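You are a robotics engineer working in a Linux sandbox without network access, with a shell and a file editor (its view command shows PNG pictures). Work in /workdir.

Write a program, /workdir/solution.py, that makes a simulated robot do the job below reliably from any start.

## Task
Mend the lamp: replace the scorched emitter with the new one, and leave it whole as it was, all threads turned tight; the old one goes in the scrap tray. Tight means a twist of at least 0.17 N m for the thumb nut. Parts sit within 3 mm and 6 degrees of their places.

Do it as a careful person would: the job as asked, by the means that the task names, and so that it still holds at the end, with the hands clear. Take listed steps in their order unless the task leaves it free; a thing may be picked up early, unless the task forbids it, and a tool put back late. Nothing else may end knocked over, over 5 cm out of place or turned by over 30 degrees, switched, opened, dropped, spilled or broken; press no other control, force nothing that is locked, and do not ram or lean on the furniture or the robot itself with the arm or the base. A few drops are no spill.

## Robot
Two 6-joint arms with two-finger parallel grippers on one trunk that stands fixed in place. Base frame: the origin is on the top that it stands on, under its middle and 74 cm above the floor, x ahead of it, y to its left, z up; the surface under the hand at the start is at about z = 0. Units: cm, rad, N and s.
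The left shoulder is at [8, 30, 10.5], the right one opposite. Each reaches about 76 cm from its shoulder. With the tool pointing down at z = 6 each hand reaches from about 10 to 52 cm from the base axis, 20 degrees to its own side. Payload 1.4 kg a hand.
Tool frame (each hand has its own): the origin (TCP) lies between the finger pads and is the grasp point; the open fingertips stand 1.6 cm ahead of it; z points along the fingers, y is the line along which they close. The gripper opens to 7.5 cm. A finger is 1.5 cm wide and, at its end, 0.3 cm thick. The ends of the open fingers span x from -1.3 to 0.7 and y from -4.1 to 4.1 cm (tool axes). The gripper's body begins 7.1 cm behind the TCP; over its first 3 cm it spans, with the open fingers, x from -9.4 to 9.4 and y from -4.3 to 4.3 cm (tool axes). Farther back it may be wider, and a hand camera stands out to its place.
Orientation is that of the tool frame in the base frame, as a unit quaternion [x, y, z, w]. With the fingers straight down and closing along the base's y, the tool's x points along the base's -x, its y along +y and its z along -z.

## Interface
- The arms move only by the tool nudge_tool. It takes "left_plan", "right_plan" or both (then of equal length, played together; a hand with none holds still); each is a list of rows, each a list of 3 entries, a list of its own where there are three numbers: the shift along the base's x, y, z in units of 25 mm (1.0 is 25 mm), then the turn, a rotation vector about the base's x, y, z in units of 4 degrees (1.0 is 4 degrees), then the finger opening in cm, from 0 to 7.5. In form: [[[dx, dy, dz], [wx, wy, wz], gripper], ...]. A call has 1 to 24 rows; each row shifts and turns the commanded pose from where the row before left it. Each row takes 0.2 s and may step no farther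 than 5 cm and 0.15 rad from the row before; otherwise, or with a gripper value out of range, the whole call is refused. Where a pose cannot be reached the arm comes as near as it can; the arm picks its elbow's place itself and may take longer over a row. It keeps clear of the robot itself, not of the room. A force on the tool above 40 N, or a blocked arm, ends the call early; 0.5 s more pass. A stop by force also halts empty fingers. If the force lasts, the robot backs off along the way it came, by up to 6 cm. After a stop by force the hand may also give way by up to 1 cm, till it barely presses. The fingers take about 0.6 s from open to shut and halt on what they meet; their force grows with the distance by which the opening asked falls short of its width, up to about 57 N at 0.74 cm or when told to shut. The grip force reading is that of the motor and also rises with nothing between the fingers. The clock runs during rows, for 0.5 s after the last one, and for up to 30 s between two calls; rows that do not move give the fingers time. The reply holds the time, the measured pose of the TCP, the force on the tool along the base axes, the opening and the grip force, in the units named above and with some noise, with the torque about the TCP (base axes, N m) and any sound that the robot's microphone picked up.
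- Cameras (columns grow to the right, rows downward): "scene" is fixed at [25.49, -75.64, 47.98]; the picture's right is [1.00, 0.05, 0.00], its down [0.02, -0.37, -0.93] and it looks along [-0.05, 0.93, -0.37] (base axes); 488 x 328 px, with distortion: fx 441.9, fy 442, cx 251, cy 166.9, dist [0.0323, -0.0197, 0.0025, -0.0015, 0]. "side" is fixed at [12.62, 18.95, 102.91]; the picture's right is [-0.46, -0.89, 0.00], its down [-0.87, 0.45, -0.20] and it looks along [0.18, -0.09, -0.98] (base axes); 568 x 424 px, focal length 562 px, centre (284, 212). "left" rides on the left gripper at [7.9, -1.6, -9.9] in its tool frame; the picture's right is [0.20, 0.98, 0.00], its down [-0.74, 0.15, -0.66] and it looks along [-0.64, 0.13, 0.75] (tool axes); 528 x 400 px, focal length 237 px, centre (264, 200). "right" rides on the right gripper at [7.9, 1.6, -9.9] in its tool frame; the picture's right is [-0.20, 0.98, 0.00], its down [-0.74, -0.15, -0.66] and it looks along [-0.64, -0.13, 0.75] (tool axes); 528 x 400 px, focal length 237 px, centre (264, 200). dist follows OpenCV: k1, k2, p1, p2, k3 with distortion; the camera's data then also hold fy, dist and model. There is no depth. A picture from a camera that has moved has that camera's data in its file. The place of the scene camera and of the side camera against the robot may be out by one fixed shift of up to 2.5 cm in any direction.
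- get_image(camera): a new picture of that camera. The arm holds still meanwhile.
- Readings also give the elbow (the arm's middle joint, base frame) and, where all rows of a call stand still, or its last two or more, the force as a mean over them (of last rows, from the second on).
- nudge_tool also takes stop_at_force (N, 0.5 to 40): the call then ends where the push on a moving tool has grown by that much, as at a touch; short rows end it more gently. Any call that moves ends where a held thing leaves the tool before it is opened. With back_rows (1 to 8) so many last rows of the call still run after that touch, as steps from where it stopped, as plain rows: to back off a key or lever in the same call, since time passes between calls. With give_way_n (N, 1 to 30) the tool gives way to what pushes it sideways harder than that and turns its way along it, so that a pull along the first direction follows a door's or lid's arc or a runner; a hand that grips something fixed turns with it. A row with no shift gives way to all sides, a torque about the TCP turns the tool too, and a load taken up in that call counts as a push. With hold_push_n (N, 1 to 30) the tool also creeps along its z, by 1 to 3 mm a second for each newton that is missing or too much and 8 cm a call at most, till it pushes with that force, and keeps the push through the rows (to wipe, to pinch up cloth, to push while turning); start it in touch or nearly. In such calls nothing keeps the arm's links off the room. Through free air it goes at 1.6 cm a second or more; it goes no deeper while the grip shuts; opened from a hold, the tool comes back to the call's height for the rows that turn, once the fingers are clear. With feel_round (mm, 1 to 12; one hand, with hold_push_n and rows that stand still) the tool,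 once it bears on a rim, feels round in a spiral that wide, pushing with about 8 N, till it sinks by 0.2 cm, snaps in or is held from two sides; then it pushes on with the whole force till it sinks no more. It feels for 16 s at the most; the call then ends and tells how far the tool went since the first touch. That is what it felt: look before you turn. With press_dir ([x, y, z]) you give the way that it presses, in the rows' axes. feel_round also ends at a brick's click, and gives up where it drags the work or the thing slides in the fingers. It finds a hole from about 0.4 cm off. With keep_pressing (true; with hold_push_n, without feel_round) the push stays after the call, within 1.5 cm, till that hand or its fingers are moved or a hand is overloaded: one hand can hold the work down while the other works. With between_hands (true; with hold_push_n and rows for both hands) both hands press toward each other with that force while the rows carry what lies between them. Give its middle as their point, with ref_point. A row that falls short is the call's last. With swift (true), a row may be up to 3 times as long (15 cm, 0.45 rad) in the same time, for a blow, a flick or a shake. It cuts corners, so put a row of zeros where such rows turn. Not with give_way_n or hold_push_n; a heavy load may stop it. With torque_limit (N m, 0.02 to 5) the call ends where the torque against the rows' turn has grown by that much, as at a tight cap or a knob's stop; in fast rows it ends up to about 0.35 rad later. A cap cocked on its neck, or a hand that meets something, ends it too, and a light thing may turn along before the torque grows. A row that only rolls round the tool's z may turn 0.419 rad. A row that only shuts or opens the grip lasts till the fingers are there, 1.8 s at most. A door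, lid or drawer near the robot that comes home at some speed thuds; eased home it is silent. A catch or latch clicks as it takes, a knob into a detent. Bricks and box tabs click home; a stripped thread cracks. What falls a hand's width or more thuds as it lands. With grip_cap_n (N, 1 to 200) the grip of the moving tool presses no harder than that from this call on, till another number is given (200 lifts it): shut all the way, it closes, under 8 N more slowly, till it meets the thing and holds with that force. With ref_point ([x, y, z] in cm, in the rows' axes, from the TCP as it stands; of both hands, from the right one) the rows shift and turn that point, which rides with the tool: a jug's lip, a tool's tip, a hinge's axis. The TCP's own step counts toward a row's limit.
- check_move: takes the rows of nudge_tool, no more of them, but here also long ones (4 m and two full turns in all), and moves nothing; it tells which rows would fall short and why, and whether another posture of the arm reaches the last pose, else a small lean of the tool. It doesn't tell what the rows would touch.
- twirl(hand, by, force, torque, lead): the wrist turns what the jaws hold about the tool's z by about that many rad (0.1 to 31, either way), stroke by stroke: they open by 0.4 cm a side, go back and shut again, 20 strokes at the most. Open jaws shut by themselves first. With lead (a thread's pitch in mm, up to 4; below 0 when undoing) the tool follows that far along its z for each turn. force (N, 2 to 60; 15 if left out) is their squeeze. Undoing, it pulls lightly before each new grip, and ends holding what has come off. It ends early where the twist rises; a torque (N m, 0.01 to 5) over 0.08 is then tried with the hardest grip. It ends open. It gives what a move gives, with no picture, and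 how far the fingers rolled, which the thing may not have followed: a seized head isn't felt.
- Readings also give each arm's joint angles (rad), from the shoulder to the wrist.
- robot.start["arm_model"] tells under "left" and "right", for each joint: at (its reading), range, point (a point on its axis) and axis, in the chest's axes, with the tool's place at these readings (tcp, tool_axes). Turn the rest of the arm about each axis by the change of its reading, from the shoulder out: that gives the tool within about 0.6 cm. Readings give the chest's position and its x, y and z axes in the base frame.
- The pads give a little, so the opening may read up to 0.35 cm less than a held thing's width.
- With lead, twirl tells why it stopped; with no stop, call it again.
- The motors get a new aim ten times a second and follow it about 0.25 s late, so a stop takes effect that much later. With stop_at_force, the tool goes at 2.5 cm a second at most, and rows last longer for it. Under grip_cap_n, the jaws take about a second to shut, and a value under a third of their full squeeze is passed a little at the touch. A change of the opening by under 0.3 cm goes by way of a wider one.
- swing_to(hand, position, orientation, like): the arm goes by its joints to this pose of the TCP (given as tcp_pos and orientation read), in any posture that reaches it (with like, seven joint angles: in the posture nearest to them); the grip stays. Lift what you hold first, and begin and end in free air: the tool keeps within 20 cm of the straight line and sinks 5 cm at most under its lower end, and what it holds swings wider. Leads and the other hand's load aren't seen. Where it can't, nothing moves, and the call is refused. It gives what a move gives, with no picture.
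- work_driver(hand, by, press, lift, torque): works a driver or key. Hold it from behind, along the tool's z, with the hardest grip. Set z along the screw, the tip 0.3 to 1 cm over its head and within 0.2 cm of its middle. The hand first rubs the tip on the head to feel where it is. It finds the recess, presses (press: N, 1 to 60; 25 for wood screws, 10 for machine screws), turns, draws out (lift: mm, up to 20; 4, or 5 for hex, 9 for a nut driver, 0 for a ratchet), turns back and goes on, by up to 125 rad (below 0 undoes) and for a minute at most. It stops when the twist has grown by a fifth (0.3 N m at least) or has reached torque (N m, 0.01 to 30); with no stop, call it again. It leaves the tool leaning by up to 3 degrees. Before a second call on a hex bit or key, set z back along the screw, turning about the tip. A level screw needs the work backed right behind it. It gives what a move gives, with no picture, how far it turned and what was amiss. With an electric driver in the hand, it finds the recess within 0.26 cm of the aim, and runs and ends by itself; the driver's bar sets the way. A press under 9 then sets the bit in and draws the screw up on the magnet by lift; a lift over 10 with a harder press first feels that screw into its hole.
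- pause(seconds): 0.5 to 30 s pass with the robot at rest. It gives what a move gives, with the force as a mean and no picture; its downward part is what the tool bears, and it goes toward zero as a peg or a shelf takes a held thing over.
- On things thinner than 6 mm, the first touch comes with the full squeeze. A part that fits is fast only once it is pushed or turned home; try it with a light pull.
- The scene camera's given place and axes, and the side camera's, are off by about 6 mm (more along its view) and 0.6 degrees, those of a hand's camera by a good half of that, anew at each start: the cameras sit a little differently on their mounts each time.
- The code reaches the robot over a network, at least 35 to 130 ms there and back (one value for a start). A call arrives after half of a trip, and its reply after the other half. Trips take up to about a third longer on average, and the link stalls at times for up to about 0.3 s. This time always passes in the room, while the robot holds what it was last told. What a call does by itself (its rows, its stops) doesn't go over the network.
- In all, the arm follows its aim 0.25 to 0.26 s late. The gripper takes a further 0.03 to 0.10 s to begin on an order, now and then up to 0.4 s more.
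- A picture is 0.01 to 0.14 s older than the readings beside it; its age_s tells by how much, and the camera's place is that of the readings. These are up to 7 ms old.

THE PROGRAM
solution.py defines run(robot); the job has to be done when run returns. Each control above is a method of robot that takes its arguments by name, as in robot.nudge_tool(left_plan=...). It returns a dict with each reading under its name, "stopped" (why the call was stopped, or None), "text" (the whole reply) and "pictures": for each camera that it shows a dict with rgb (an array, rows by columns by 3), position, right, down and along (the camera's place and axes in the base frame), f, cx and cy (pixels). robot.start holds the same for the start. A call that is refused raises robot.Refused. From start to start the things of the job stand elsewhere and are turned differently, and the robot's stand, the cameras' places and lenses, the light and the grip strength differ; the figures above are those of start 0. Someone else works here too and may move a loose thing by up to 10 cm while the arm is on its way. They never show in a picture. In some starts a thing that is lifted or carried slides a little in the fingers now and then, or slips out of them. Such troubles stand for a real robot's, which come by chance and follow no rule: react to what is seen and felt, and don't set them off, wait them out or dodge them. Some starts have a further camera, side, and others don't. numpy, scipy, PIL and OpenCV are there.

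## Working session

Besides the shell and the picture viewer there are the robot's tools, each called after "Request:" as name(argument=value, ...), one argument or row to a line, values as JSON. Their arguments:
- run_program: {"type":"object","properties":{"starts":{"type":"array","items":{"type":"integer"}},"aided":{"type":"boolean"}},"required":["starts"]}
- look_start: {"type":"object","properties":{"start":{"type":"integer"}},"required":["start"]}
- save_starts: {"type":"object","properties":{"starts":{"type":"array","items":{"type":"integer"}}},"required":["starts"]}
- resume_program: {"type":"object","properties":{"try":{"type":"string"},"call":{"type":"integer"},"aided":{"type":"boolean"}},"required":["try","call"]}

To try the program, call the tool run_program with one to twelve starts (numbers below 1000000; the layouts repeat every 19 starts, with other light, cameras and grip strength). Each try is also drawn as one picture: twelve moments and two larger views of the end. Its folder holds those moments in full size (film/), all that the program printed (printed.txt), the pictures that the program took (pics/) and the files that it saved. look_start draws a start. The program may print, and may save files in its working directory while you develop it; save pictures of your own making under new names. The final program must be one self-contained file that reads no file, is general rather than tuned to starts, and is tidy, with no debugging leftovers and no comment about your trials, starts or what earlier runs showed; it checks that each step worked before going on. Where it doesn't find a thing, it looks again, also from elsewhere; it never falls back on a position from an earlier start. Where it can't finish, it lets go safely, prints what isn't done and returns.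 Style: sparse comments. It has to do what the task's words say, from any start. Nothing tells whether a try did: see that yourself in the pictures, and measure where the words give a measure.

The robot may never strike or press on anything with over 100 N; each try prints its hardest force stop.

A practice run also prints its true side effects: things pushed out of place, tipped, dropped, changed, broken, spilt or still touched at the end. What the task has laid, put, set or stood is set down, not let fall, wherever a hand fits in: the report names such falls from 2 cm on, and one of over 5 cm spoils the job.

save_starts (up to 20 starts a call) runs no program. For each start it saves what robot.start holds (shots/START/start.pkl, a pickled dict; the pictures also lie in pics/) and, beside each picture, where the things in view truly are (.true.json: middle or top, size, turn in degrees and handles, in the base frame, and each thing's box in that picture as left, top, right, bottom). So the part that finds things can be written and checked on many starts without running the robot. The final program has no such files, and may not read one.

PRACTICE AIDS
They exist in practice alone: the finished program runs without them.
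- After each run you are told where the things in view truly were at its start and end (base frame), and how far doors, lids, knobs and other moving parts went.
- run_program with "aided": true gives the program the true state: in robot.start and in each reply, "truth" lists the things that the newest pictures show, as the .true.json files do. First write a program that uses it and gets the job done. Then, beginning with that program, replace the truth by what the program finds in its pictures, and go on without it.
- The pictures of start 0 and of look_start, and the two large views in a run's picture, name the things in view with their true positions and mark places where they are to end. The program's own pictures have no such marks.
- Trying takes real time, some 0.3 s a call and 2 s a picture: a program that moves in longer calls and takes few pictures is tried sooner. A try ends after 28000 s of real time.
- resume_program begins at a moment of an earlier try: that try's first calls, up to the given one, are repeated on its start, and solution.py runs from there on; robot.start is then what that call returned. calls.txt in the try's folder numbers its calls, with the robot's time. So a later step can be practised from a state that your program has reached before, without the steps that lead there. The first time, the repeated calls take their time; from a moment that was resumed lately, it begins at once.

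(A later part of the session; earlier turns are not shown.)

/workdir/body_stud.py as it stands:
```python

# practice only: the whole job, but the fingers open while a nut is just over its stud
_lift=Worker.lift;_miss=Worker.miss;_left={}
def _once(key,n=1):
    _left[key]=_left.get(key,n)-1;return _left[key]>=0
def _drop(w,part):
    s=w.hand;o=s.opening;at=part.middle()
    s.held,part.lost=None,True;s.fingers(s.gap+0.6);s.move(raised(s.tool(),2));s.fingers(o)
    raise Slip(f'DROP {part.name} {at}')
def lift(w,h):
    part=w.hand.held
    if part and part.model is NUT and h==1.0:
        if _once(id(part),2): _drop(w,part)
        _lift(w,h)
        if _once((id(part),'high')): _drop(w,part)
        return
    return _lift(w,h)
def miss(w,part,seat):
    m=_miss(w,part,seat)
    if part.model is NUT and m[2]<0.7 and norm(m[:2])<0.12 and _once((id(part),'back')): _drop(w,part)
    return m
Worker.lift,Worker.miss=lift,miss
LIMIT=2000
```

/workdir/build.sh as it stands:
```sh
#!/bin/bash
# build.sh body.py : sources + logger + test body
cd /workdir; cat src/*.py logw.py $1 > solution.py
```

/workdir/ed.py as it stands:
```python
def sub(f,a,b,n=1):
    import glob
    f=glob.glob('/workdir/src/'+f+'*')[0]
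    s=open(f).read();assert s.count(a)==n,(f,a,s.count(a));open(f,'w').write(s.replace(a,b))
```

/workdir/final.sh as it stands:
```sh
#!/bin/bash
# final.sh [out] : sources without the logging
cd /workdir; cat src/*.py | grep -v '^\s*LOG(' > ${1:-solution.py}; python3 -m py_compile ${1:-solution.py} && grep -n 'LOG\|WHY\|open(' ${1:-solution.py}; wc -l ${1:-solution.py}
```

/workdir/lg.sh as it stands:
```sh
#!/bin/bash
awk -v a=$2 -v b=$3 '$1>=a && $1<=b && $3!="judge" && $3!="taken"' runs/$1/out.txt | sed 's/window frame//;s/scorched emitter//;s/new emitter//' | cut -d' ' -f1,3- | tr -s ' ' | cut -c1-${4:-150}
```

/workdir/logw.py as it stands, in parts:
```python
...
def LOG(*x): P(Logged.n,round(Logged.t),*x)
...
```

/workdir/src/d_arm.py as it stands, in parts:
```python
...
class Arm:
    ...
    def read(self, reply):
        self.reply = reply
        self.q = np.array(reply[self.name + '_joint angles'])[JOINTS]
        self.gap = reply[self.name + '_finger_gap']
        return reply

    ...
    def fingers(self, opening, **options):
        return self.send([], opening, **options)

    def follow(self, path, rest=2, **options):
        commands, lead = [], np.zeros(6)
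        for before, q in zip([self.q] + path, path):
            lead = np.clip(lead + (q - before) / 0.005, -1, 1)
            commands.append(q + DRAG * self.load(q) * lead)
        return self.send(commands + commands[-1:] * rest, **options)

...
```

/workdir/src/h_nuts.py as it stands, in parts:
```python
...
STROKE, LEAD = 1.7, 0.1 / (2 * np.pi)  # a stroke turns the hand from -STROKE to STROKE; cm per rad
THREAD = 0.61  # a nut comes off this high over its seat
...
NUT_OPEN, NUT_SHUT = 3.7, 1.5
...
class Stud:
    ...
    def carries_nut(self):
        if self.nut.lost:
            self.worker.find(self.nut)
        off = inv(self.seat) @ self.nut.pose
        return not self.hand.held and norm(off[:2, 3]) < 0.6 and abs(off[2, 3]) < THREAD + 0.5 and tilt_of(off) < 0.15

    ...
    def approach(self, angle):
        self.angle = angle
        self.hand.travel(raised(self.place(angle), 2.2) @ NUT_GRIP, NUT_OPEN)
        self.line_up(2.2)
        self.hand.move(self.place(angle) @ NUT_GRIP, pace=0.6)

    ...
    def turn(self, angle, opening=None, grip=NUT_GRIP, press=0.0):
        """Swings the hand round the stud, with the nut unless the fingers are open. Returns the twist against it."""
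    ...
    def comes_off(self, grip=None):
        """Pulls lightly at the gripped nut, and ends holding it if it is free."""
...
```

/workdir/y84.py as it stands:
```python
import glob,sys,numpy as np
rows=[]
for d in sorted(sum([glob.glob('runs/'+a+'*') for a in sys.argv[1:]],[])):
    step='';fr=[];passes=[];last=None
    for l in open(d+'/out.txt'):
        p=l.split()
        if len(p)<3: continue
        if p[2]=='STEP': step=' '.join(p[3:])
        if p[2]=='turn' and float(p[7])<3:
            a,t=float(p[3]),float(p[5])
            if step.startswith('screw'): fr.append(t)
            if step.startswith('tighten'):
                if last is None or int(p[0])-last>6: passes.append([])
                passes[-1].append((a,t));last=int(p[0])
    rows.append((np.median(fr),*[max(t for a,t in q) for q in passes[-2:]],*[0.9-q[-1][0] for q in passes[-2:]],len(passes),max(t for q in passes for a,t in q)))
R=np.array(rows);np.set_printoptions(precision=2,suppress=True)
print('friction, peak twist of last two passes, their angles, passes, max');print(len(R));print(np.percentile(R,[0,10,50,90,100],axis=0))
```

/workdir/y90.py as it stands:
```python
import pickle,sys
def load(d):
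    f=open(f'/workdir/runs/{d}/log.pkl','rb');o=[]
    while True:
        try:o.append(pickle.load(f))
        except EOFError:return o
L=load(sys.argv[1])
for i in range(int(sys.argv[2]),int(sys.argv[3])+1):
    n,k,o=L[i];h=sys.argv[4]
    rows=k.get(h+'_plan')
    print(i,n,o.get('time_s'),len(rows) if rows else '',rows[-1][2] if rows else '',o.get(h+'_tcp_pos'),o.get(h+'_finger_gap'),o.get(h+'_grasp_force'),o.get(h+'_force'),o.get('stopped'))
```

```bash
cd /workdir && ./lg.sh 052_start369 325 456 120 | grep -v ' lamp \| confirm\|turn 1.7\|miss\| at ' | sed 's/the commanded pose.*//' ; python3 y90.py 052_start369 432 449 left | cut -c1-150; python3 - <<'E'
import sys;sys.argv=['','052_start369','0','-1','left']
exec(open('/workdir/y90.py').read())
for i in (436,437,440,447): print(i,[l for l in L[i][2]['text'].split('\n') if l.startswith(('left_torque','stopped','sound','stops'))], L[i][2].get('left_joint angles'))
print([t for t in L[439][2]['truth'] if 'nut' in t['name'] or 'frame' in t['name']]);print([t for t in L[446][2]['truth'] if 'nut' in t['name'] or 'frame' in t['name']]);print([t for t in L[453][2]['truth'] if 'nut' in t['name'] or 'frame' in t['name']])
E
```

```text
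325 TROUBLE DROP thumb nut [34.3 22.79 8.95]
329 FOUND thumb nut [34.37 22.87 7.72] 76 0
331 nut 0.649 0.669 [ 0. 0.02 -2.28 0.09 0.16 -0.14]
333 nut 0.649 0.719 [ 0. -0.03 -0.12 0.14 0.24 -0.29]
334 turn -1.7 twist 0.06 gap 2.24 [1.0, -1.9, 0.9]
335 pull 0.04 [-3.5, 3.7, -14.4]
338 nut 0.595 0.657 [-0.09 -0.01 -0.02 0.05 -0.17 0.09]
339 turn -1.7 twist 0.09 gap 2.26 [2.0, -0.1, 0.3]
341 nut 0.541 0.571 [ 0.05 -0.03 -0. 0.22 -0.21 0.09]
342 turn -1.7 twist 0.07 gap 2.24 [0.8, -0.7, 1.0]
344 nut 0.487 0.507 [-0.23 -0.01 0.01 0.26 -0.14 0.31]
346 turn -1.7 twist 0.03 gap 2.26 [-0.1, 0.2, 0.7]
348 nut 0.433 0.485 [-0.09 0.01 0. 0.13 0.2 0.11]
349 turn -1.7 twist 0.04 gap 2.22 [0.7, -1.0, 0.6]
351 nut 0.379 0.333 [-0.08 -0.12 0.09 -0.08 -0.1 0.4 ]
352 turn -1.7 twist 0.04 gap 2.26 [0.4, -1.4, 0.3]
354 nut 0.325 0.307 [-0.09 0.06 -0.08 0.35 -0.04 0.18]
355 turn -1.7 twist 0.06 gap 2.22 [2.1, -0.6, 1.5]
357 nut 0.271 0.295 [-0.04 0.01 -0.1 0.33 0.13 0.19]
358 turn -1.7 twist 0.05 gap 2.26 [0.1, -1.9, 0.4]
360 nut 0.216 0.259 [-0.2 -0.05 -0.06 0.48 -0.01 0.38]
362 turn -1.7 twist 0.07 gap 2.22 [1.5, 0.0, 2.2]
364 nut 0.162 0.23 [-0.01 0. -0.05 -0.03 0.4 0.54]
365 turn -1.7 twist 0.07 gap 2.26 [-0.5, -2.0, 0.4]
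367 nut 0.108 0.101 [ 0.06 -0.03 0.08 -0.21 0.11 0.08]
368 turn -1.7 twist 0.06 gap 2.24 [0.8, -0.8, 0.2]
370 nut 0.054 0.061 [ 0.04 0.03 -0.09 0.21 0.26 0.42]
371 turn -0.13 twist 0.06 gap 2.26 [-5.3, -0.4, -0.3]
373 STEP screw on the second thumb nut
374 grip thumb nut 0.09 1.4 [21.82 6.1 1.79] -1.01 0.0
381 closed 2.22 2.4600000000000044
383 held [ 0.14 -0.01 0.2 ] 0.4
390 TROUBLE DROP thumb nut [34.3 16.13 8.82]
394 FOUND thumb nut [34.18 16. 7.72] 64 0
396 nut 0.649 0.499 [ 0.05 -0.03 -2.2 -0.01 -0.34 0.16]
398 nut 0.649 0.487 [-0.01 -0.05 -0.1 0.12 -0.21 -0.15]
399 turn -1.7 twist 0.08 gap 2.26 [1.5, -0.3, 2.6]
400 pull 0.07 [-2.2, 2.3, -14.3]
403 nut 0.595 0.426 [-0.09 -0.03 -0.01 0.18 -0.08 0.1 ]
404 turn -1.7 twist 0.09 gap 2.26 [1.3, -0.8, 1.9]
406 nut 0.541 0.371 [-0.26 -0.07 -0.08 0.31 -0.21 0.06]
408 turn -1.7 twist 0.07 gap 2.24 [0.8, -1.1, 1.8]
410 nut 0.487 0.317 [-0.21 -0.03 -0.03 0.35 -0.24 0.09]
412 turn -1.7 twist 0.05 gap 2.26 [1.1, -1.9, 2.1]
414 nut 0.433 0.262 [-0.1 -0.04 -0.14 0.2 -0.2 -0.07]
415 turn -1.7 twist 0.11 gap 2.22 [2.0, -1.0, 3.6]
417 nut 0.379 0.213 [-0.14 -0.09 -0.09 0.28 -0.26 0.02]
419 turn -1.7 twist 0.1 gap 2.28 [1.3, -1.5, 2.7]
421 nut 0.325 0.171 [-0.07 0.08 -0.1 0.03 -0.24 -0.07]
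422 turn -1.7 twist 0.07 gap 2.24 [2.0, -0.7, 3.5]
424 nut 0.271 0.119 [-0.17 0.04 0.01 0.13 -0.28 -0.07]
426 turn -1.7 twist 0.08 gap 2.24 [2.1, -2.3, 2.2]
428 nut 0.216 0.085 [-0.15 0.04 -0.04 0.01 -0.17 0.08]
429 turn -1.7 twist 0.1 gap 2.26 [2.8, -1.6, 1.8]
431 nut 0.162 0.073 [-0.24 -0. -0.04 0.19 -0.1 -0.25]
433 turn -1.7 twist 0.11 gap 2.22 [1.9, -2.3, 2.2]
435 nut 0.108 0.064 [-0.21 0.01 0.01 0.1 -0.27 0.25]
437 turn -1.7 twist 0.3 gap 2.28 [2.2, -2.5, 1.4]
439 nut 0.054 0.056 [-0.08 0.02 -0.08 0.09 -0.03 0.13]
440 SAYS ['stopped in row 11 (left hand): the held thing left the tool; 
441 TROUBLE stopped in row 11 (left hand): the held thing left the tool; 
444 nut 0.054 0.05 [-0.15 0.02 -2.21 -0.01 -0.12 0.06]
446 nut 0.054 0.05 [-0.13 0.01 -0.01 -0.04 -0.18 -0.05]
447 SAYS ['stopped in row 11 (left hand): the held thing left the tool; 
448 TROUBLE stopped in row 11 (left hand): the held thing left the tool; 
451 nut 0.054 0.056 [ 0.08 0.05 -2.07 -0.4 0.19 0.4 ]
453 nut 0.054 0.041 [ 0.1 0.07 -0. 0.17 0.05 0.19]
454 SAYS ['stopped in row 10 (left hand): the held thing left the tool; 
455 TROUBLE stopped in row 10 (left hand): the held thing left the tool; 
432 nudge_tool 922.6 5 3.7 [34.19, 16.66, 9.1] 3.67 0.0 [0.1, -0.2, -1.2] None
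433 nudge_tool 926.8 17 1.5 [33.73, 16.56, 9.3] 2.22 56.9 [1.9, -2.3, 2.2] None
434 nudge_tool 930.5 15 3.7 [34.25, 16.85, 8.92] 3.72 0.1 [4.0, -1.3, 1.9] None
435 get_image None   None None None None None
436 nudge_tool 932.4 5 3.7 [34.2, 16.63, 8.97] 3.72 0.0 [0.9, -0.2, -0.2] None
437 nudge_tool 936.6 17 1.5 [33.76, 16.58, 9.15] 2.28 57.4 [2.2, -2.5, 1.4] None
438 nudge_tool 940.4 15 3.7 [34.21, 16.74, 8.94] 3.69 0.0 [3.4, -1.5, 0.7] None
439 get_image None   None None None None None
440 nudge_tool 943.8 11 1.5 [35.29, 15.56, 9.16] 1.46 0.0 [-0.7, 0.6, -0.3] stopped in row 11 (left hand): the held thing left the tool; the commanded
441 swing_to 944.5   [35.31, 15.53, 9.17] 1.46 0.0 [-0.3, 0.0, 0.4] None
442 nudge_tool 946.9 9 1.5 [35.35, 15.52, 12.0] 1.46 0.1 [-1.6, 0.5, -2.0] None
443 nudge_tool 952.0 20 3.7 [34.21, 16.71, 11.09] 3.67 0.1 [2.7, -1.0, 1.7] None
444 get_image None   None None None None None
445 nudge_tool 954.1 6 3.7 [34.13, 16.56, 8.85] 3.67 0.0 [-0.1, -0.7, 1.2] None
446 get_image None   None None None None None
447 nudge_tool 957.5 11 1.5 [35.15, 15.42, 9.1] 1.75 0.1 [-0.1, 0.6, 0.4] stopped in row 11 (left hand): the held thing left the tool; the commanded p
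448 swing_to 958.8   [35.17, 15.38, 9.1] 1.5 0.0 [0.5, -1.7, 0.5] None
449 nudge_tool 961.2 9 1.5 [35.2, 15.46, 11.86] 1.5 0.0 [-2.1, 0.1, -3.1] None
436 ['left_torque: [0.01, 0.0, 0.04]'] [0.307, 0.159, 0.0, 1.791, 1.208, 1.583, 1.607]
437 ['left_torque: [-0.22, -0.22, 0.3]'] [0.599, 0.154, 0.0, 1.794, 1.199, 1.581, -1.473]
440 ['left_torque: [-0.01, 0.0, -0.05]', 'stopped in row 11 (left hand): the held thing left the tool; the commanded pose is now the measured one'] [0.475, 0.339, 0.0, 1.552, 1.204, 1.595, -0.03]
447 ['left_torque: [-0.01, -0.01, -0.04]', 'stopped in row 11 (left hand): the held thing left the tool; the commanded pose is now the measured one'] [0.48, 0.342, 0.0, 1.552, 1.206, 1.593, -0.037]
[{'name': 'window frame', 'centre': [33.7, 19.5, 6.7], 'size': [9.2, 4.4, 1.0], 'yaw': -90.0, 'tilt': 0, 'foot_top_z': [6.2, 7.2]}, {'name': 'thumb nut', 'centre': [33.8, 22.9, 7.9], 'size': [2.4, 2.4, 1.5], 'yaw': 135.0, 'tilt': 0, 'foot_top_z': [7.2, 8.7]}, {'name': 'thumb nut', 'centre': [33.8, 16.1, 8.0], 'size': [2.4, 2.4, 1.5], 'yaw': -123.0, 'tilt': 0, 'foot_top_z': [7.2, 8.7]}]
[{'name': 'window frame', 'centre': [33.7, 19.5, 6.7], 'size': [9.2, 4.4, 1.0], 'yaw': -90.0, 'tilt': 0, 'foot_top_z': [6.2, 7.2]}, {'name': 'thumb nut', 'centre': [33.8, 22.9, 7.9], 'size': [2.4, 2.4, 1.5], 'yaw': 135.0, 'tilt': 0, 'foot_top_z': [7.2, 8.7]}, {'name': 'thumb nut', 'centre': [33.8, 16.1, 8.0], 'size': [2.4, 2.4, 1.5], 'yaw': -159.0, 'tilt': 0, 'foot_top_z': [7.2, 8.7]}]
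[{'name': 'window frame', 'centre': [33.7, 19.5, 6.7], 'size': [9.2, 4.4, 1.0], 'yaw': -90.0, 'tilt': 0, 'foot_top_z': [6.2, 7.2]}, {'name': 'thumb nut', 'centre': [33.8, 22.9, 7.9], 'size': [2.4, 2.4, 1.5], 'yaw': 135.0, 'tilt': 0, 'foot_top_z': [7.2, 8.7]}, {'name': 'thumb nut', 'centre': [33.8, 16.1, 7.9], 'size': [2.4, 2.4, 1.5], 'yaw': -163.0, 'tilt': 0, 'foot_top_z': [7.2, 8.7]}]
```

```bash
cd /workdir && for s in 6014 368 369 370 371 372; do echo "== $s"; awk '/STEP lift off/{exit} /STEP/{d=0} /TROUBLE DROP/{d=1; printf "\n%s DROP z%s: ",$1,$NF; next} d&&$3=="nut"{printf "h%s/%s ",$4,$5} d&&$3=="turn"&&$8<3{printf "T%s ",$6} d&&$3=="pull"{printf "P%s ",$4} d&&$3=="FOUND"{printf "F "} d&&$3=="TROUBLE"{printf "!! "}' runs/052_start$s/out.txt | cut -c1-260; done; echo; for s in 6014 368 369 370 371 372; do awk '/STEP screw on/{on=1;d=0} /STEP tighten/{exit} on&&/TROUBLE DROP/{d=1;n=0; printf "\n%s DROP z%s: ",$1,$NF; next} d&&$3=="nut"&&n++<16{printf "%s/%s ",$4,$5} d&&n<17&&$3=="turn"&&$8<3&&$6>0.13{printf "T%s ",$6} d&&$3=="pull"{printf "P%s ",$4}' runs/052_start$s/out.txt | sed 's/0\././g' | cut -c1-260; done
```

```text
== 6014

68 DROP z9.68]: F h0.649/0.638 h0.649/0.632 P1.13 
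81 DROP z9.72]: F h0.649/0.628 h0.649/0.627 P1.13 
95 DROP z10.58]: F h0.649/0.622 h0.649/0.633 P1.0 
160 DROP z9.57]: F h0.649/0.659 h0.649/0.661 P1.19 
173 DROP z9.78]: F h0.649/0.658 h0.649/0.667 P1.19 
188 DROP z10.62]: F h0.649/0.673 h0.649/0.664 P1.18 
== 368

69 DROP z9.75]: F h0.649/0.627 h0.649/0.619 P1.11 
82 DROP z]: F h0.649/0.638 h0.649/0.616 P1.06 
97 DROP z10.58]: F h0.649/0.623 h0.649/0.614 P1.15 
158 DROP z9.67]: F h0.649/0.659 h0.649/0.657 P1.23 
171 DROP z9.82]: F h0.649/0.653 h0.649/0.658 P1.12 
185 DROP z10.54]: F h0.649/0.657 h0.649/0.662 P1.06 
== 369

74 DROP z9.65]: F h0.649/0.683 h0.649/0.638 P1.23 
87 DROP z9.82]: F h0.649/0.693 h0.649/0.651 P1.13 
109 DROP z10.58]: F h0.649/0.674 h0.649/0.644 P1.26 
176 DROP z9.85]: F h0.649/0.688 h0.649/0.68 P1.17 
189 DROP z9.76]: F h0.649/0.684 h0.649/0.678 P1.09 
203 DROP z10.53]: F h0.649/0.691 h0.649/0.679 P1.27 
== 370

71 DROP z9.72]: F h0.649/0.64 h0.649/0.637 P0.99 
85 DROP z9.58]: F h0.649/0.634 h0.649/0.64 P1.2 
104 DROP z]: F h0.649/0.634 h0.649/0.648 P1.12 
166 DROP z9.84]: F 
== 371

76 DROP z9.65]: F h0.649/0.639 h0.649/0.633 P1.03 
89 DROP z9.61]: F h0.649/0.644 h0.649/0.64 P1.07 
103 DROP z10.48]: F h0.649/0.637 h0.649/0.645 P1.18 
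168 DROP z9.54]: F h0.649/0.67 h0.649/0.654 P1.15 
181 DROP z9.74]: F h0.649/0.66 h0.649/0.652 P1.12 
196 DROP z10.67]: F h0.649/0.661 h0.649/0.662 P1.23 
== 372

78 DROP z9.77]: F h0.649/0.712 h0.649/0.701 P1.33 
92 DROP z9.92]: F h0.649/0.723 h0.649/0.708 P1.3 
106 DROP z]: F h0.649/0.713 h0.649/0.716 P1.35 
172 DROP z]: F h0.649/0.667 h0.649/0.669 P1.22 
186 DROP z9.81]: F h0.649/0.67 h0.649/0.663 P1.14 
200 DROP z10.65]: F h0.649/0.669 h0.649/0.652 P1.19 


320 DROP z8.87]: .649/.669 .649/.652 P.03 .595/.606 .541/.553 .487/.491 .433/.43 .379/.383 .325/.334 .271/.279 .216/.228 .162/.181 .108/.123 .054/.071 
396 DROP z8.86]: .649/.551 .649/.563 P.05 .595/.504 .541/.451 .487/.396 .433/.333 .379/.28 .325/.228 .271/.173 .216/.12 .162/.096 .108/.064 T.24 .054/.048 T.48 

306 DROP z8.75]: .649/.633 .649/.63 P.08 .595/.578 .541/.522 .487/.47 .433/.418 .379/.371 .325/.31 .271/.256 .216/.222 .162/.176 .108/.112 .054/.051 
367 DROP z]: .649/.472 .649/.513 P.04 .595/.536 .541/.449 .487/.528 .433/.287 .379/.253 .325/.279 .271/.232 .216/.269 .162/.175 .108/.049 T.28 .054/.023 T.78 

325 DROP z8.95]: .649/.669 .649/.719 P.04 .595/.657 .541/.571 .487/.507 .433/.485 .379/.333 .325/.307 .271/.295 .216/.259 .162/.23 .108/.101 .054/.061 
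390 DROP z8.82]: .649/.499 .649/.487 P.07 .595/.426 .541/.371 .487/.317 .433/.262 .379/.213 .325/.171 .271/.119 .216/.085 .162/.073 .108/.064 T.3 .054/.056 .054/.05 .054/.05 .054/.056 

317 DROP z8.76]: .649/.63 .649/.629 P.07 .595/.582 .595/.585 .541/.525 .487/.477 .433/.425 .379/.359 .325/.308 .271/.253 .216/.194 .162/.145 .108/.102 .054/.059 
386 DROP z8.96]: .649/.567 .649/.591 P.08 .595/.542 .541/.503 .487/.439 .433/.38 .379/.318 .325/.284 .271/.217 .216/.173 .162/.126 .108/.093 T.17 .054/.077 T.82 

321 DROP z]: .649/.623 .649/.611 P.09 .595/.57 .541/.509 .487/.457 .433/.404 .379/.349 .325/.299 .271/.24 .216/.194 .162/.141 .108/.089 .054/.072 
386 DROP z8.98]: .649/.527 .649/.568 P.03 .595/.511 .541/.462 .487/.404 .433/.36 .379/.299 .325/.254 .271/.202 .216/.151 .162/.098 T.14 .108/.079 T.23 .054/.059 T.33 

313 DROP z]: .649/.66 .649/.625 P.1 .595/.611 .541/.562 .487/.5 .433/.436 .379/.4 T.14 .325/.351 .271/.298 .216/.244 .162/.196 .108/.138 .054/.074 
379 DROP z8.95]: .649/.522 .649/.542 P.11 .595/.483 .541/.417 .487/.373 .433/.318 .379/.266 .325/.211 .271/.153 .216/.094 .162/.08 .108/.066 T.3 .054/.056 .054/.078 .054/.057 .054/.06 
```

```bash
cd /workdir && python3 - <<'E'
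import glob,numpy as np,re
# measured minus counted nut height in ordinary jobs, by step
rows={}
for f in sorted(glob.glob('runs/03[679]_*/out.txt')+glob.glob('runs/04[147]_*/out.txt')):
    step=None
    for l in open(f):
        w=l.split()
        if len(w)>3 and w[2]=='STEP': step=' '.join(w[3:7])
        if len(w)>4 and w[2]=='nut': rows.setdefault(step,{}).setdefault(f,[]).append((float(w[3]),float(w[4])))
for s,d in rows.items():
    a=np.vstack(list(d.values()));e=a[:,1]-a[:,0]
    med=np.array([np.median(np.diff(np.array(v),axis=1)) for v in d.values()])
    run=np.concatenate([[np.median(np.diff(np.array(v[i:i+3]),axis=1)) for i in range(max(len(v)-2,1))] for v in d.values()])
    print(s,len(e),'all',np.percentile(e,[0,1,10,50,90,99,100]).round(3),'per-run median',np.percentile(med,[0,10,50,90,100]).round(3),'3-median',np.percentile(run,[0,1,99,100]).round(3))
E
```

```text
take off the first 675 all [-0.047 -0.034  0.014  0.033  0.064  0.095  0.12 ] per-run median [-0.035  0.018  0.03   0.062  0.088] 3-median [-0.043 -0.034  0.089  0.095]
take off the second 666 all [0.01  0.019 0.034 0.061 0.089 0.112 0.12 ] per-run median [0.024 0.036 0.059 0.086 0.109] 3-median [0.016 0.021 0.111 0.117]
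screw on the first 511 all [-0.02  -0.013  0.001  0.031  0.114  0.143  0.178] per-run median [-0.01   0.003  0.03   0.111  0.136] 3-median [-0.015 -0.011  0.138  0.143]
screw on the second 510 all [-0.052 -0.045 -0.011  0.037  0.089  0.113  0.131] per-run median [-0.036 -0.01   0.036  0.09   0.109] 3-median [-0.048 -0.038  0.11   0.126]
tighten the thumb nuts 530 all [-0.078 -0.052 -0.024  0.022  0.069  0.1    0.128] per-run median [-0.045 -0.023  0.022  0.062  0.088] 3-median [-0.054 -0.045  0.099  0.11 ]
check the lamp 102 all [0.005 0.01  0.051 0.082 0.132 0.172 0.181] per-run median [0.017 0.049 0.086 0.132 0.152] 3-median [0.017 0.018 0.15  0.152]
```

```bash
cd /workdir && python3 y90.py 052_start6014 62 79 right | cut -c1-110; python3 - <<'E'
import sys;sys.argv=['','052_start6014','0','-1','right']
exec(open('/workdir/y90.py').read())
strokes=[i for i in range(55,68) if L[i][0]=='nudge_tool' and len(L[i][1]['right_plan']) in (15,17)]
print(strokes)
back,fore=[L[i][1] for i in strokes[-2:]]
pull=L[strokes[-1]+1][1]
open('/workdir/solution.py','w').write(f'''
FORE={fore!r}
BACK={back!r}
PULL={pull!r}
def run(robot):
    def say(n,r):
        t=robot.get_image(camera='right').get('truth',[])
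        print(n,r['right_tcp_pos'],r['right_finger_gap'],r['right_torque'],r['stopped'],[(x['centre'],x['yaw']) for x in t if 'nut' in x['name']][:1])
        return r['stopped']
    say('start',robot.start if 'right_tcp_pos' in robot.start else robot.pause(seconds=0.5))
    for n,k in (('fore',FORE),('back',BACK),('fore',FORE),('back',BACK),('fore',FORE),('pull',PULL)):
        if say(n,robot.nudge_tool(**k)): return
''')
E
python3 -m py_compile solution.py; grep -c "np\." solution.py
```

```text
62 nudge_tool 166.3 15 3.7 [29.31, -3.15, 9.59] 3.71 0.0 [3.2, 2.6, 1.6] None
63 get_image None   None None None None None
64 nudge_tool 171.0 17 1.5 [28.59, -3.47, 9.37] 2.26 50.8 [1.3, 2.4, 0.8] None
65 nudge_tool 172.6 5 1.5 [28.59, -3.49, 10.48] 2.26 50.7 [-0.7, -1.1, -2.1] None
66 nudge_tool 173.6 1 2.86 [28.62, -3.5, 10.49] 2.87 0.0 [-1.2, -1.7, -2.3] None
67 nudge_tool 174.8 3 2.86 [28.67, -3.53, 12.56] 2.87 0.0 [-2.1, -3.7, -2.5] None
68 nudge_tool 175.9 1 1.5 [28.65, -3.52, 12.64] 1.48 0.0 [-2.0, -3.1, -2.4] None
69 nudge_tool 177.1 3 1.5 [28.68, -3.48, 12.66] 1.48 0.2 [0.8, -0.5, -0.6] None
70 get_image None   None None None None None
71 nudge_tool 186.0 18 7.5 [27.57, -4.4, 13.33] 7.51 0.0 [3.4, 4.0, 2.3] None
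72 get_image None   None None None None None
73 nudge_tool 195.2 19 3.7 [29.2, -3.03, 11.91] 3.71 0.1 [2.6, 3.1, 1.3] None
74 get_image None   None None None None None
75 nudge_tool 197.5 6 3.7 [29.26, -2.93, 9.61] 3.71 0.0 [0.8, 1.3, 2.3] None
76 get_image None   None None None None None
77 nudge_tool 199.5 1 1.5 [29.25, -2.94, 9.6] 2.23 50.9 [-0.9, 0.6, 2.5] None
78 nudge_tool 201.2 5 1.5 [29.24, -2.87, 10.7] 2.23 49.9 [-2.2, -1.2, -2.5] None
79 nudge_tool 202.5 1 2.83 [29.22, -2.88, 10.72] 2.84 0.1 [-1.4, -0.6, -2.4] None
[55, 56, 58, 59, 61, 62, 64]
0
```

Request:
resume_program(
  try="052_start6014",
  call=76,
  aided=true,
)

```text
start 6014: the program ran to its end; ended at 201 s after 3 calls; force stops 0; side effects: lamp nut0 is still touched; picture: runs/053_start6014/film.png
truly, at the start (base frame, cm): new emitter middle [18.1, -0.6, 0.6], turned 56.0 degrees; window frame middle [28.8, -5.5, 6.7], turned -90.0 degrees; thumb nut middle [28.8, -2.1, 7.9], turned -90.0 degrees; thumb nut middle [28.8, -8.9, 7.9], turned -90.0 degrees; scorched emitter middle [28.8, -5.5, 5.6], turned -90.0 degrees; lamp scrap top [23.1, -20.2, 0.4], turned -175.0 degrees; scrap tray middle [23.1, -20.2, 1.5], turned -175.0 degrees; leaflet middle [58.1, 4.6, 13.3], turned -95.0 degrees; dosing tip middle [35.8, -60.3, 2.6], turned -90.0 degrees; tip board middle [35.8, -64.5, 0.9], turned -90.0 degrees; check valve middle [25.8, -69.5, 1.5], turned -90.0 degrees
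truly, at the end (base frame, cm): new emitter middle [18.1, -0.6, 0.6], turned 56.0 degrees; window frame middle [28.8, -5.5, 6.7], turned -90.0 degrees; thumb nut middle [28.8, -2.1, 8.5], turned 50.0 degrees; thumb nut middle [28.8, -8.9, 7.9], turned -90.0 degrees; scorched emitter middle [28.8, -5.5, 5.6], turned -90.0 degrees; lamp scrap top [23.1, -20.2, 0.4], turned -175.0 degrees; scrap tray middle [23.1, -20.2, 1.5], turned -175.0 degrees; leaflet middle [58.1, 4.6, 13.3], turned -95.0 degrees
start [29.26, -2.94, 9.62] 3.71 [-0.01, 0.04, -0.05] None [([28.8, -2.1, 8.5], 52.0)]
fore [29.67, -1.8, 9.43] 1.54 [0.08, -0.01, 0.02] stopped in row 11 (right hand): the held thing left the tool; the commanded pose is now the measured one [([28.8, -2.1, 8.5], 50.0)]
```

```bash
cd /workdir && python3 - <<'E'
import glob,numpy as np
ex=[]
for f in sorted(glob.glob('runs/03[679]_*/out.txt')+glob.glob('runs/04[147]_*/out.txt')):
    step='';fr=[]
    for l in open(f):
        w=l.split()
        if len(w)>3 and w[2]=='STEP': step=' '.join(w[3:5]);fr=[]
        if step=='screw on' and len(w)>7 and w[2]=='turn' and float(w[7])<3:
            fr.append(float(w[5]))
            if len(fr)>7 and w[3]=='-1.7': ex.append(fr[-1]-np.median(fr[1:]))
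print(len(ex),np.percentile(ex,[50,90,99,100]))
from ed import sub
sub('h_nuts','''        reply = hand.follow(path, opening=opening, swift=True)
        twist = -np.sign(angle - self.angle) * reply[hand.name + '_torque'][2]
        LOG('turn', round(angle, 2), 'twist', twist, 'gap', hand.gap, reply[hand.name + '_force'])
        self.angle, self.height = angle, height
        return twist
''','''        # The fingers roll off a nut that has come to either end of its thread, so a broken stroke counts too.
        way, self.angle, self.height = np.sign(angle - self.angle), angle, height
        reply = hand.follow(path, opening=opening, swift=True)
        LOG('turn', round(angle, 2), 'twist', -way * reply[hand.name + '_torque'][2], 'gap', hand.gap, reply[hand.name + '_force'])
        return -way * reply[hand.name + '_torque'][2]
''')
sub('h_nuts','''                if stroke == 0 and self.height > THREAD:
                    # A nut that has fallen back onto its stud may need no more turning.
                    self.hand.fingers(NUT_SHUT)
                else:
                    self.turn(STROKE, NUT_SHUT)
                if self.height > THREAD and self.comes_off():
''','''                # A nut that has fallen back onto its stud turns no farther, but lifts off.
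                fallen_back = stroke == 0 and self.height > THREAD - 0.2
                if fallen_back:
                    self.hand.fingers(NUT_SHUT)
                else:
                    self.turn(STROKE, NUT_SHUT)
                if (fallen_back or self.height > THREAD) and self.comes_off():
''')
sub('h_nuts','''        if self.carries_nut():
            self.approach(STROKE)
''','''        if self.carries_nut():
            self.height = min(self.height, THREAD)
            self.approach(STROKE)
''')
sub('h_nuts','(twist > np.median(self.friction) + 0.25 and self.height < 0.15)','(twist > np.median(self.friction) + 0.13 and self.height < 0.2)')
sub('h_nuts','if self.height > THREAD - 0.04 and self.comes_off():','if self.height > THREAD - 0.06 and self.comes_off():')
E
sed -i 's/if _once(id(part),2): _drop/if _once(id(part),1): _drop/' body_stud.py; ./build.sh body_stud.py
```

```text
306 [0.      0.0275  0.04475 0.05   ]
```

Request:
run_program(
  starts=[369,372,373,374],
  aided=true,
)

```text
start 369: the program ran to its end; ended at 1038 s after 507 calls; force stops 0; side effects: none; picture: runs/054_start369/film.png
truly, at the start (base frame, cm): new emitter middle [18.5, 13.6, 0.6], turned 22.0 degrees; window frame middle [33.8, 19.5, 6.7], turned -90.0 degrees; thumb nut middle [33.8, 22.9, 7.9], turned -90.0 degrees; thumb nut middle [33.8, 16.1, 7.9], turned -90.0 degrees; scorched emitter middle [33.8, 19.5, 5.6], turned -90.0 degrees; lamp scrap top [34.8, -9.5, 0.4], turned -90.0 degrees; dosing tip middle [40.8, -35.3, 2.6], turned -90.0 degrees; dosing tip middle [40.8, -39.5, 2.6], turned -90.0 degrees; check valve middle [30.8, -34.5, 1.5], turned -90.0 degrees; tip board middle [40.8, -39.5, 0.9], turned -90.0 degrees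; leaflet middle [55.9, 22.2, 13.3], turned -84.0 degrees; check valve middle [31.4, -39.5, 1.5], turned -90.0 degrees; dosing tip middle [40.8, -43.7, 2.6], turned -90.0 degrees; check valve middle [30.8, -44.5, 1.5], turned -90.0 degrees; scrap tray middle [34.8, -9.5, 1.5], turned -90.0 degrees; leaflet middle [62.7, -62.5, 13.3], turned -90.0 degrees
truly, at the end (base frame, cm): new emitter middle [33.8, 19.5, 5.6], turned -90.0 degrees; window frame middle [33.8, 19.6, 6.7], turned -89.0 degrees; thumb nut middle [33.8, 22.9, 7.9], turned -175.0 degrees; thumb nut middle [33.8, 16.1, 7.9], turned 156.0 degrees; scorched emitter middle [33.4, -8.7, 1.0], turned -157.0 degrees; lamp scrap top [34.8, -9.5, 0.4], turned -90.0 degrees; check valve middle [31.4, -39.5, 1.5], turned -90.0 degrees; check valve middle [30.8, -44.5, 1.5], turned -90.0 degrees; check valve middle [30.8, -34.5, 1.5], turned -90.0 degrees; dosing tip middle [40.8, -39.5, 2.6], turned -90.0 degrees; dosing tip middle [40.8, -43.7, 2.6], turned -90.0 degrees; dosing tip middle [40.8, -35.3, 2.6], turned -90.0 degrees; tip board middle [40.8, -39.5, 0.9], turned -90.0 degrees; scrap tray middle [34.8, -9.5, 1.5], turned -90.0 degrees; leaflet middle [55.9, 22.2, 13.3], turned -84.0 degrees; leaflet middle [62.7, -62.5, 13.3], turned -90.0 degrees
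The lamp is mended.

start 372: the program ran to its end; ended at 1243 s after 604 calls; force stops 0; side effects: none; picture: runs/054_start372/film.png
truly, at the start (base frame, cm): new emitter middle [39.0, 28.8, 0.6], turned 58.0 degrees; window frame middle [33.8, 19.5, 6.7], turned -90.0 degrees; thumb nut middle [33.8, 22.9, 7.9], turned -90.0 degrees; thumb nut middle [33.8, 16.1, 7.9], turned -90.0 degrees; scorched emitter middle [33.8, 19.5, 5.6], turned -90.0 degrees; lamp scrap top [34.8, -9.5, 0.4], turned -90.0 degrees; dosing tip middle [40.8, -35.3, 2.6], turned -90.0 degrees; dosing tip middle [40.8, -39.5, 2.6], turned -90.0 degrees; check valve middle [30.8, -34.5, 1.5], turned -90.0 degrees; tip board middle [40.8, -39.5, 0.9], turned -90.0 degrees; check valve middle [31.4, -39.5, 1.5], turned -90.0 degrees; dosing tip middle [40.8, -43.7, 2.6], turned -90.0 degrees; check valve middle [30.8, -44.5, 1.5], turned -90.0 degrees; scrap tray middle [34.8, -9.5, 1.5], turned -90.0 degrees; leaflet middle [64.6, 17.8, 13.3], turned -82.0 degrees; leaflet middle [62.7, -62.5, 13.3], turned -90.0 degrees
truly, at the end (base frame, cm): window frame middle [33.8, 19.5, 6.7], turned -90.0 degrees; thumb nut middle [33.8, 22.9, 7.9], turned 180.0 degrees; thumb nut middle [33.8, 16.1, 7.9], turned 156.0 degrees; scorched emitter middle [34.6, -9.2, 1.0], turned -158.0 degrees; lamp scrap top [34.8, -9.5, 0.4], turned -90.0 degrees; check valve middle [31.4, -39.5, 1.5], turned -90.0 degrees; check valve middle [30.8, -44.5, 1.5], turned -90.0 degrees; check valve middle [30.8, -34.5, 1.5], turned -90.0 degrees; dosing tip middle [40.8, -39.5, 2.6], turned -90.0 degrees; dosing tip middle [40.8, -43.7, 2.6], turned -90.0 degrees; dosing tip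 middle [40.8, -35.3, 2.6], turned -90.0 degrees; tip board middle [40.8, -39.5, 0.9], turned -90.0 degrees; scrap tray middle [34.8, -9.5, 1.5], turned -90.0 degrees; leaflet middle [62.7, -62.5, 13.3], turned -90.0 degrees; leaflet middle [64.6, 17.8, 13.3], turned -82.0 degrees
The lamp is mended.

start 373: the program ran to its end; ended at 1134 s after 521 calls; force stops 0; side effects: none; picture: runs/054_start373/film.png
truly, at the start (base frame, cm): new emitter middle [20.5, 9.3, 0.6], turned 152.0 degrees; window frame middle [28.8, -5.5, 6.7], turned -90.0 degrees; thumb nut middle [28.8, -2.1, 7.9], turned -90.0 degrees; thumb nut middle [28.8, -8.9, 7.9], turned -90.0 degrees; lamp scrap top [29.8, -34.5, 0.4], turned -90.0 degrees; scrap tray middle [29.8, -34.5, 1.5], turned -90.0 degrees; leaflet middle [51.9, -3.0, 13.3], turned -88.0 degrees; check valve middle [25.8, -59.5, 1.5], turned -90.0 degrees; dosing tip middle [35.8, -64.5, 2.6], turned -90.0 degrees; tip board middle [35.8, -64.5, 0.9], turned -90.0 degrees; check valve middle [26.4, -64.5, 1.5], turned -90.0 degrees; dosing tip middle [35.8, -68.7, 2.6], turned -90.0 degrees; check valve middle [25.8, -69.5, 1.5], turned -90.0 degrees
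truly, at the end (base frame, cm): new emitter middle [28.8, -5.5, 5.6], turned -89.0 degrees; window frame middle [28.8, -5.5, 6.7], turned -90.0 degrees; thumb nut middle [28.8, -2.1, 7.9], turned 175.0 degrees; scorched emitter middle [29.5, -34.5, 1.0], turned -106.0 degrees; lamp scrap top [29.8, -34.5, 0.4], turned -90.0 degrees; scrap tray middle [29.8, -34.5, 1.5], turned -90.0 degrees; check valve middle [25.8, -59.5, 1.5], turned -90.0 degrees; check valve middle [26.4, -64.5, 1.5], turned -90.0 degrees; dosing tip middle [35.8, -64.5, 2.6], turned -90.0 degrees; tip board middle [35.8, -64.5, 0.9], turned -90.0 degrees; check valve middle [25.8, -69.5, 1.5], turned -90.0 degrees; dosing tip middle [35.8, -68.7, 2.6], turned -90.0 degrees; leaflet middle [51.9, -3.0, 13.3], turned -88.0 degrees
The lamp is mended.

start 374: the program ran to its end; ended at 973 s after 497 calls; force stops 0; side effects: none; picture: runs/054_start374/film.png
truly, at the start (base frame, cm): new emitter middle [39.5, 4.0, 0.6], turned 105.0 degrees; window frame middle [33.8, 19.5, 6.7], turned -90.0 degrees; thumb nut middle [33.8, 22.9, 7.9], turned -90.0 degrees; thumb nut middle [33.8, 16.1, 7.9], turned -90.0 degrees; scorched emitter middle [33.8, 19.5, 5.6], turned -90.0 degrees; lamp scrap top [34.8, -9.5, 0.4], turned -90.0 degrees; dosing tip middle [40.8, -35.3, 2.6], turned -90.0 degrees; dosing tip middle [40.8, -39.5, 2.6], turned -90.0 degrees; check valve middle [30.8, -34.5, 1.5], turned -90.0 degrees; leaflet middle [55.8, 28.7, 13.3], turned -89.0 degrees; tip board middle [40.8, -39.5, 0.9], turned -90.0 degrees; check valve middle [31.4, -39.5, 1.5], turned -90.0 degrees; dosing tip middle [40.8, -43.7, 2.6], turned -90.0 degrees; check valve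 middle [30.8, -44.5, 1.5], turned -90.0 degrees; scrap tray middle [34.8, -9.5, 1.5], turned -90.0 degrees; leaflet middle [62.7, -62.5, 13.3], turned -90.0 degrees
truly, at the end (base frame, cm): new emitter middle [33.8, 19.5, 5.6], turned 90.0 degrees; window frame middle [33.8, 19.5, 6.7], turned -89.0 degrees; thumb nut middle [33.8, 22.9, 7.9], turned 177.0 degrees; thumb nut middle [33.8, 16.1, 7.9], turned 164.0 degrees; scorched emitter middle [34.7, -9.3, 1.0], turned -87.0 degrees; lamp scrap top [34.8, -9.5, 0.4], turned -90.0 degrees; check valve middle [31.4, -39.5, 1.5], turned -90.0 degrees; check valve middle [30.8, -34.5, 1.5], turned -90.0 degrees; check valve middle [30.8, -44.5, 1.5], turned -90.0 degrees; dosing tip middle [40.8, -39.5, 2.6], turned -90.0 degrees; dosing tip middle [40.8, -35.3, 2.6], turned -90.0 degrees; dosing tip middle [40.8, -43.7, 2.6], turned -90.0 degrees; tip board middle [40.8, -39.5, 0.9], turned -90.0 degrees; leaflet middle [55.8, 28.7, 13.3], turned -89.0 degrees; scrap tray middle [34.8, -9.5, 1.5], turned -90.0 degrees; leaflet middle [62.7, -62.5, 13.3], turned -90.0 degrees
The lamp is mended.
```

```bash
cd /workdir && python3 y84.py 054 | tail -8; for s in 369 372 373 374; do echo "== $s"; grep "TROUBLE" runs/054_start$s/out.txt | grep -v DROP | cut -c1-100;  awk '/STEP tighten/{on=1} /STEP check/{exit} on&&$3=="nut"{if(!n)printf "| "; n=1} on&&$3=="turn"&&$8<3{printf "%s ",$6;n=0}' runs/054_start$s/out.txt | sed 's/0\././g'; echo; done; python3 - <<'E'
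import sys
for s in (372,373):
    sys.argv=['',f'054_start{s}','0','-1','left']
    exec(open('/workdir/y90.py').read())
    t=[o['truth'] for n,k,o in L if n=='get_image'][-2]
    print(s,[(x['name'],x['centre'],x['tilt']) for x in t if any(w in x['name'] for w in ('nut','frame','emitter'))])
E
```

```text
friction, peak twist of last two passes, their angles, passes, max
4
[[0.07 0.47 0.5  0.39 0.07 5.   0.5 ]
 [0.07 0.48 0.51 0.4  0.07 5.   0.51]
 [0.08 0.49 0.54 0.43 0.11 5.   0.56]
 [0.08 0.51 0.56 0.51 0.14 5.   0.58]
 [0.08 0.52 0.57 0.53 0.14 5.   0.58]]
== 369
203 511 TROUBLE the window frame slipped out
| .04 .03 .07 .08 .08 .05 .08 .08 .07 .13 .12 .23 .22 .22 .32 | .05 .11 .13 .09 .13 .12 .17 .13 .15 .22 .17 .24 .18 .18 .25 | .43 .58 | .28 .37 .36 .42 .52 | .4 .53 
== 372
261 546 TROUBLE the window frame slipped out
321 658 TROUBLE the thumb nut slipped out
| .08 .07 .05 .07 .08 .14 .07 .12 .07 .11 .15 .18 .24 .25 .32 | .09 .1 .13 .13 .1 .12 .14 .19 .22 .2 .16 .21 .23 .24 .27 | .4 .58 | .27 .39 .42 .34 .47 | .39 .57 
== 373
| .07 .04 .05 .1 .07 .05 .05 .09 .09 .15 .15 .16 .22 .27 | .08 .12 .1 .12 .12 .15 .14 .17 .17 .19 .18 .21 .26 .27 | .46 | .25 .33 .44 .49 | .5 
== 374
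232 508 TROUBLE the new emitter slipped out
| .07 .07 .09 .07 .07 .02 .08 .07 .12 .15 .15 .2 .19 .24 .24 .34 | .07 .13 .14 .15 .15 .13 .14 .14 .18 .19 .22 .2 .2 .26 .29 | .5 | .24 .35 .35 .4 .43 .5 | .54 
372 [('new emitter', [33.8, 19.5, 5.6], 0), ('window frame', [33.8, 19.5, 6.7], 0), ('thumb nut', [33.8, 22.9, 7.9], 0), ('thumb nut', [33.8, 16.1, 7.9], 0), ('scorched emitter', [34.6, -9.2, 1.0], 0)]
373 [('new emitter', [28.8, -5.5, 5.6], 0), ('window frame', [28.8, -5.5, 6.7], 0), ('thumb nut', [28.8, -2.1, 7.9], 0), ('thumb nut', [28.8, -8.9, 7.9], 0)]
```

```bash
cd /workdir && rm -rf src_054 && cp -r src src_054 && ./final.sh && ./final.sh /tmp/fin.py; python3 unused.py; awk 'length>120' /tmp/fin.py; grep -n "LOG\|Logged\|truth\|imwrite\|pickle\|practice" solution.py; diff final_046.py solution.py; cp solution.py final_055.py
```

```text
2235 solution.py
2235 /tmp/fin.py
717a718,721
> class Slip(Trouble):
>     pass
> 
> 
1191a1196
>         slipped = 'left the tool' in (reply['stopped'] or '')
1194c1199
<             if self.gap < self.opening + 0.2 or 'left the tool' in (reply['stopped'] or ''):
---
>             if slipped or self.gap < self.opening + 0.2:
1196c1201
<                 raise Trouble(f'the {part.name} slipped out')
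---
>                 raise Slip(f'the {part.name} slipped out')
1198c1203
<             raise Trouble(reply['stopped'])
---
>             raise (Slip if slipped else Trouble)(reply['stopped'])
2055a2061,2062
>         # The fingers roll off a nut that has come to either end of its thread, so a broken stroke counts too.
>         way, self.angle, self.height = np.sign(angle - self.angle), angle, height
2057,2059c2064
<         twist = -np.sign(angle - self.angle) * reply[hand.name + '_torque'][2]
<         self.angle, self.height = angle, height
<         return twist
---
>         return -way * reply[hand.name + '_torque'][2]
2075c2080
<             for _ in range(20):
---
>             for stroke in range(20):
2077,2078c2082,2088
<                 self.turn(STROKE, NUT_SHUT)
<                 if self.height > THREAD and self.comes_off():
---
>                 # A nut that has fallen back onto its stud turns no farther, but lifts off.
>                 fallen_back = stroke == 0 and self.height > THREAD - 0.2
>                 if fallen_back:
>                     self.hand.fingers(NUT_SHUT)
>                 else:
>                     self.turn(STROKE, NUT_SHUT)
>                 if (fallen_back or self.height > THREAD) and self.comes_off():
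2100a2111
>             self.height = min(self.height, THREAD)
2112c2123
<             if left < 2 * STROKE or (twist > np.median(self.friction) + 0.25 and self.height < 0.15):
---
>             if left < 2 * STROKE or (twist > np.median(self.friction) + 0.13 and self.height < 0.2):
2114c2125
<             if self.height > THREAD - 0.04 and self.comes_off():
---
>             if self.height > THREAD - 0.06 and self.comes_off():
2169c2180,2182
<     for attempt in range(tries):
---
>     """Repeats an action till it works. A slip says little against the action, so it counts as a third of a try."""
>     spent = 0
>     while True:
2171c2184
<             if attempt:
---
>             if spent:
2174,2175c2187,2189
<         except Exception:
<             if attempt == tries - 1:
---
>         except Exception as trouble:
>             spent += 1 / 3 if isinstance(trouble, Slip) else 1
>             if spent >= tries:
```

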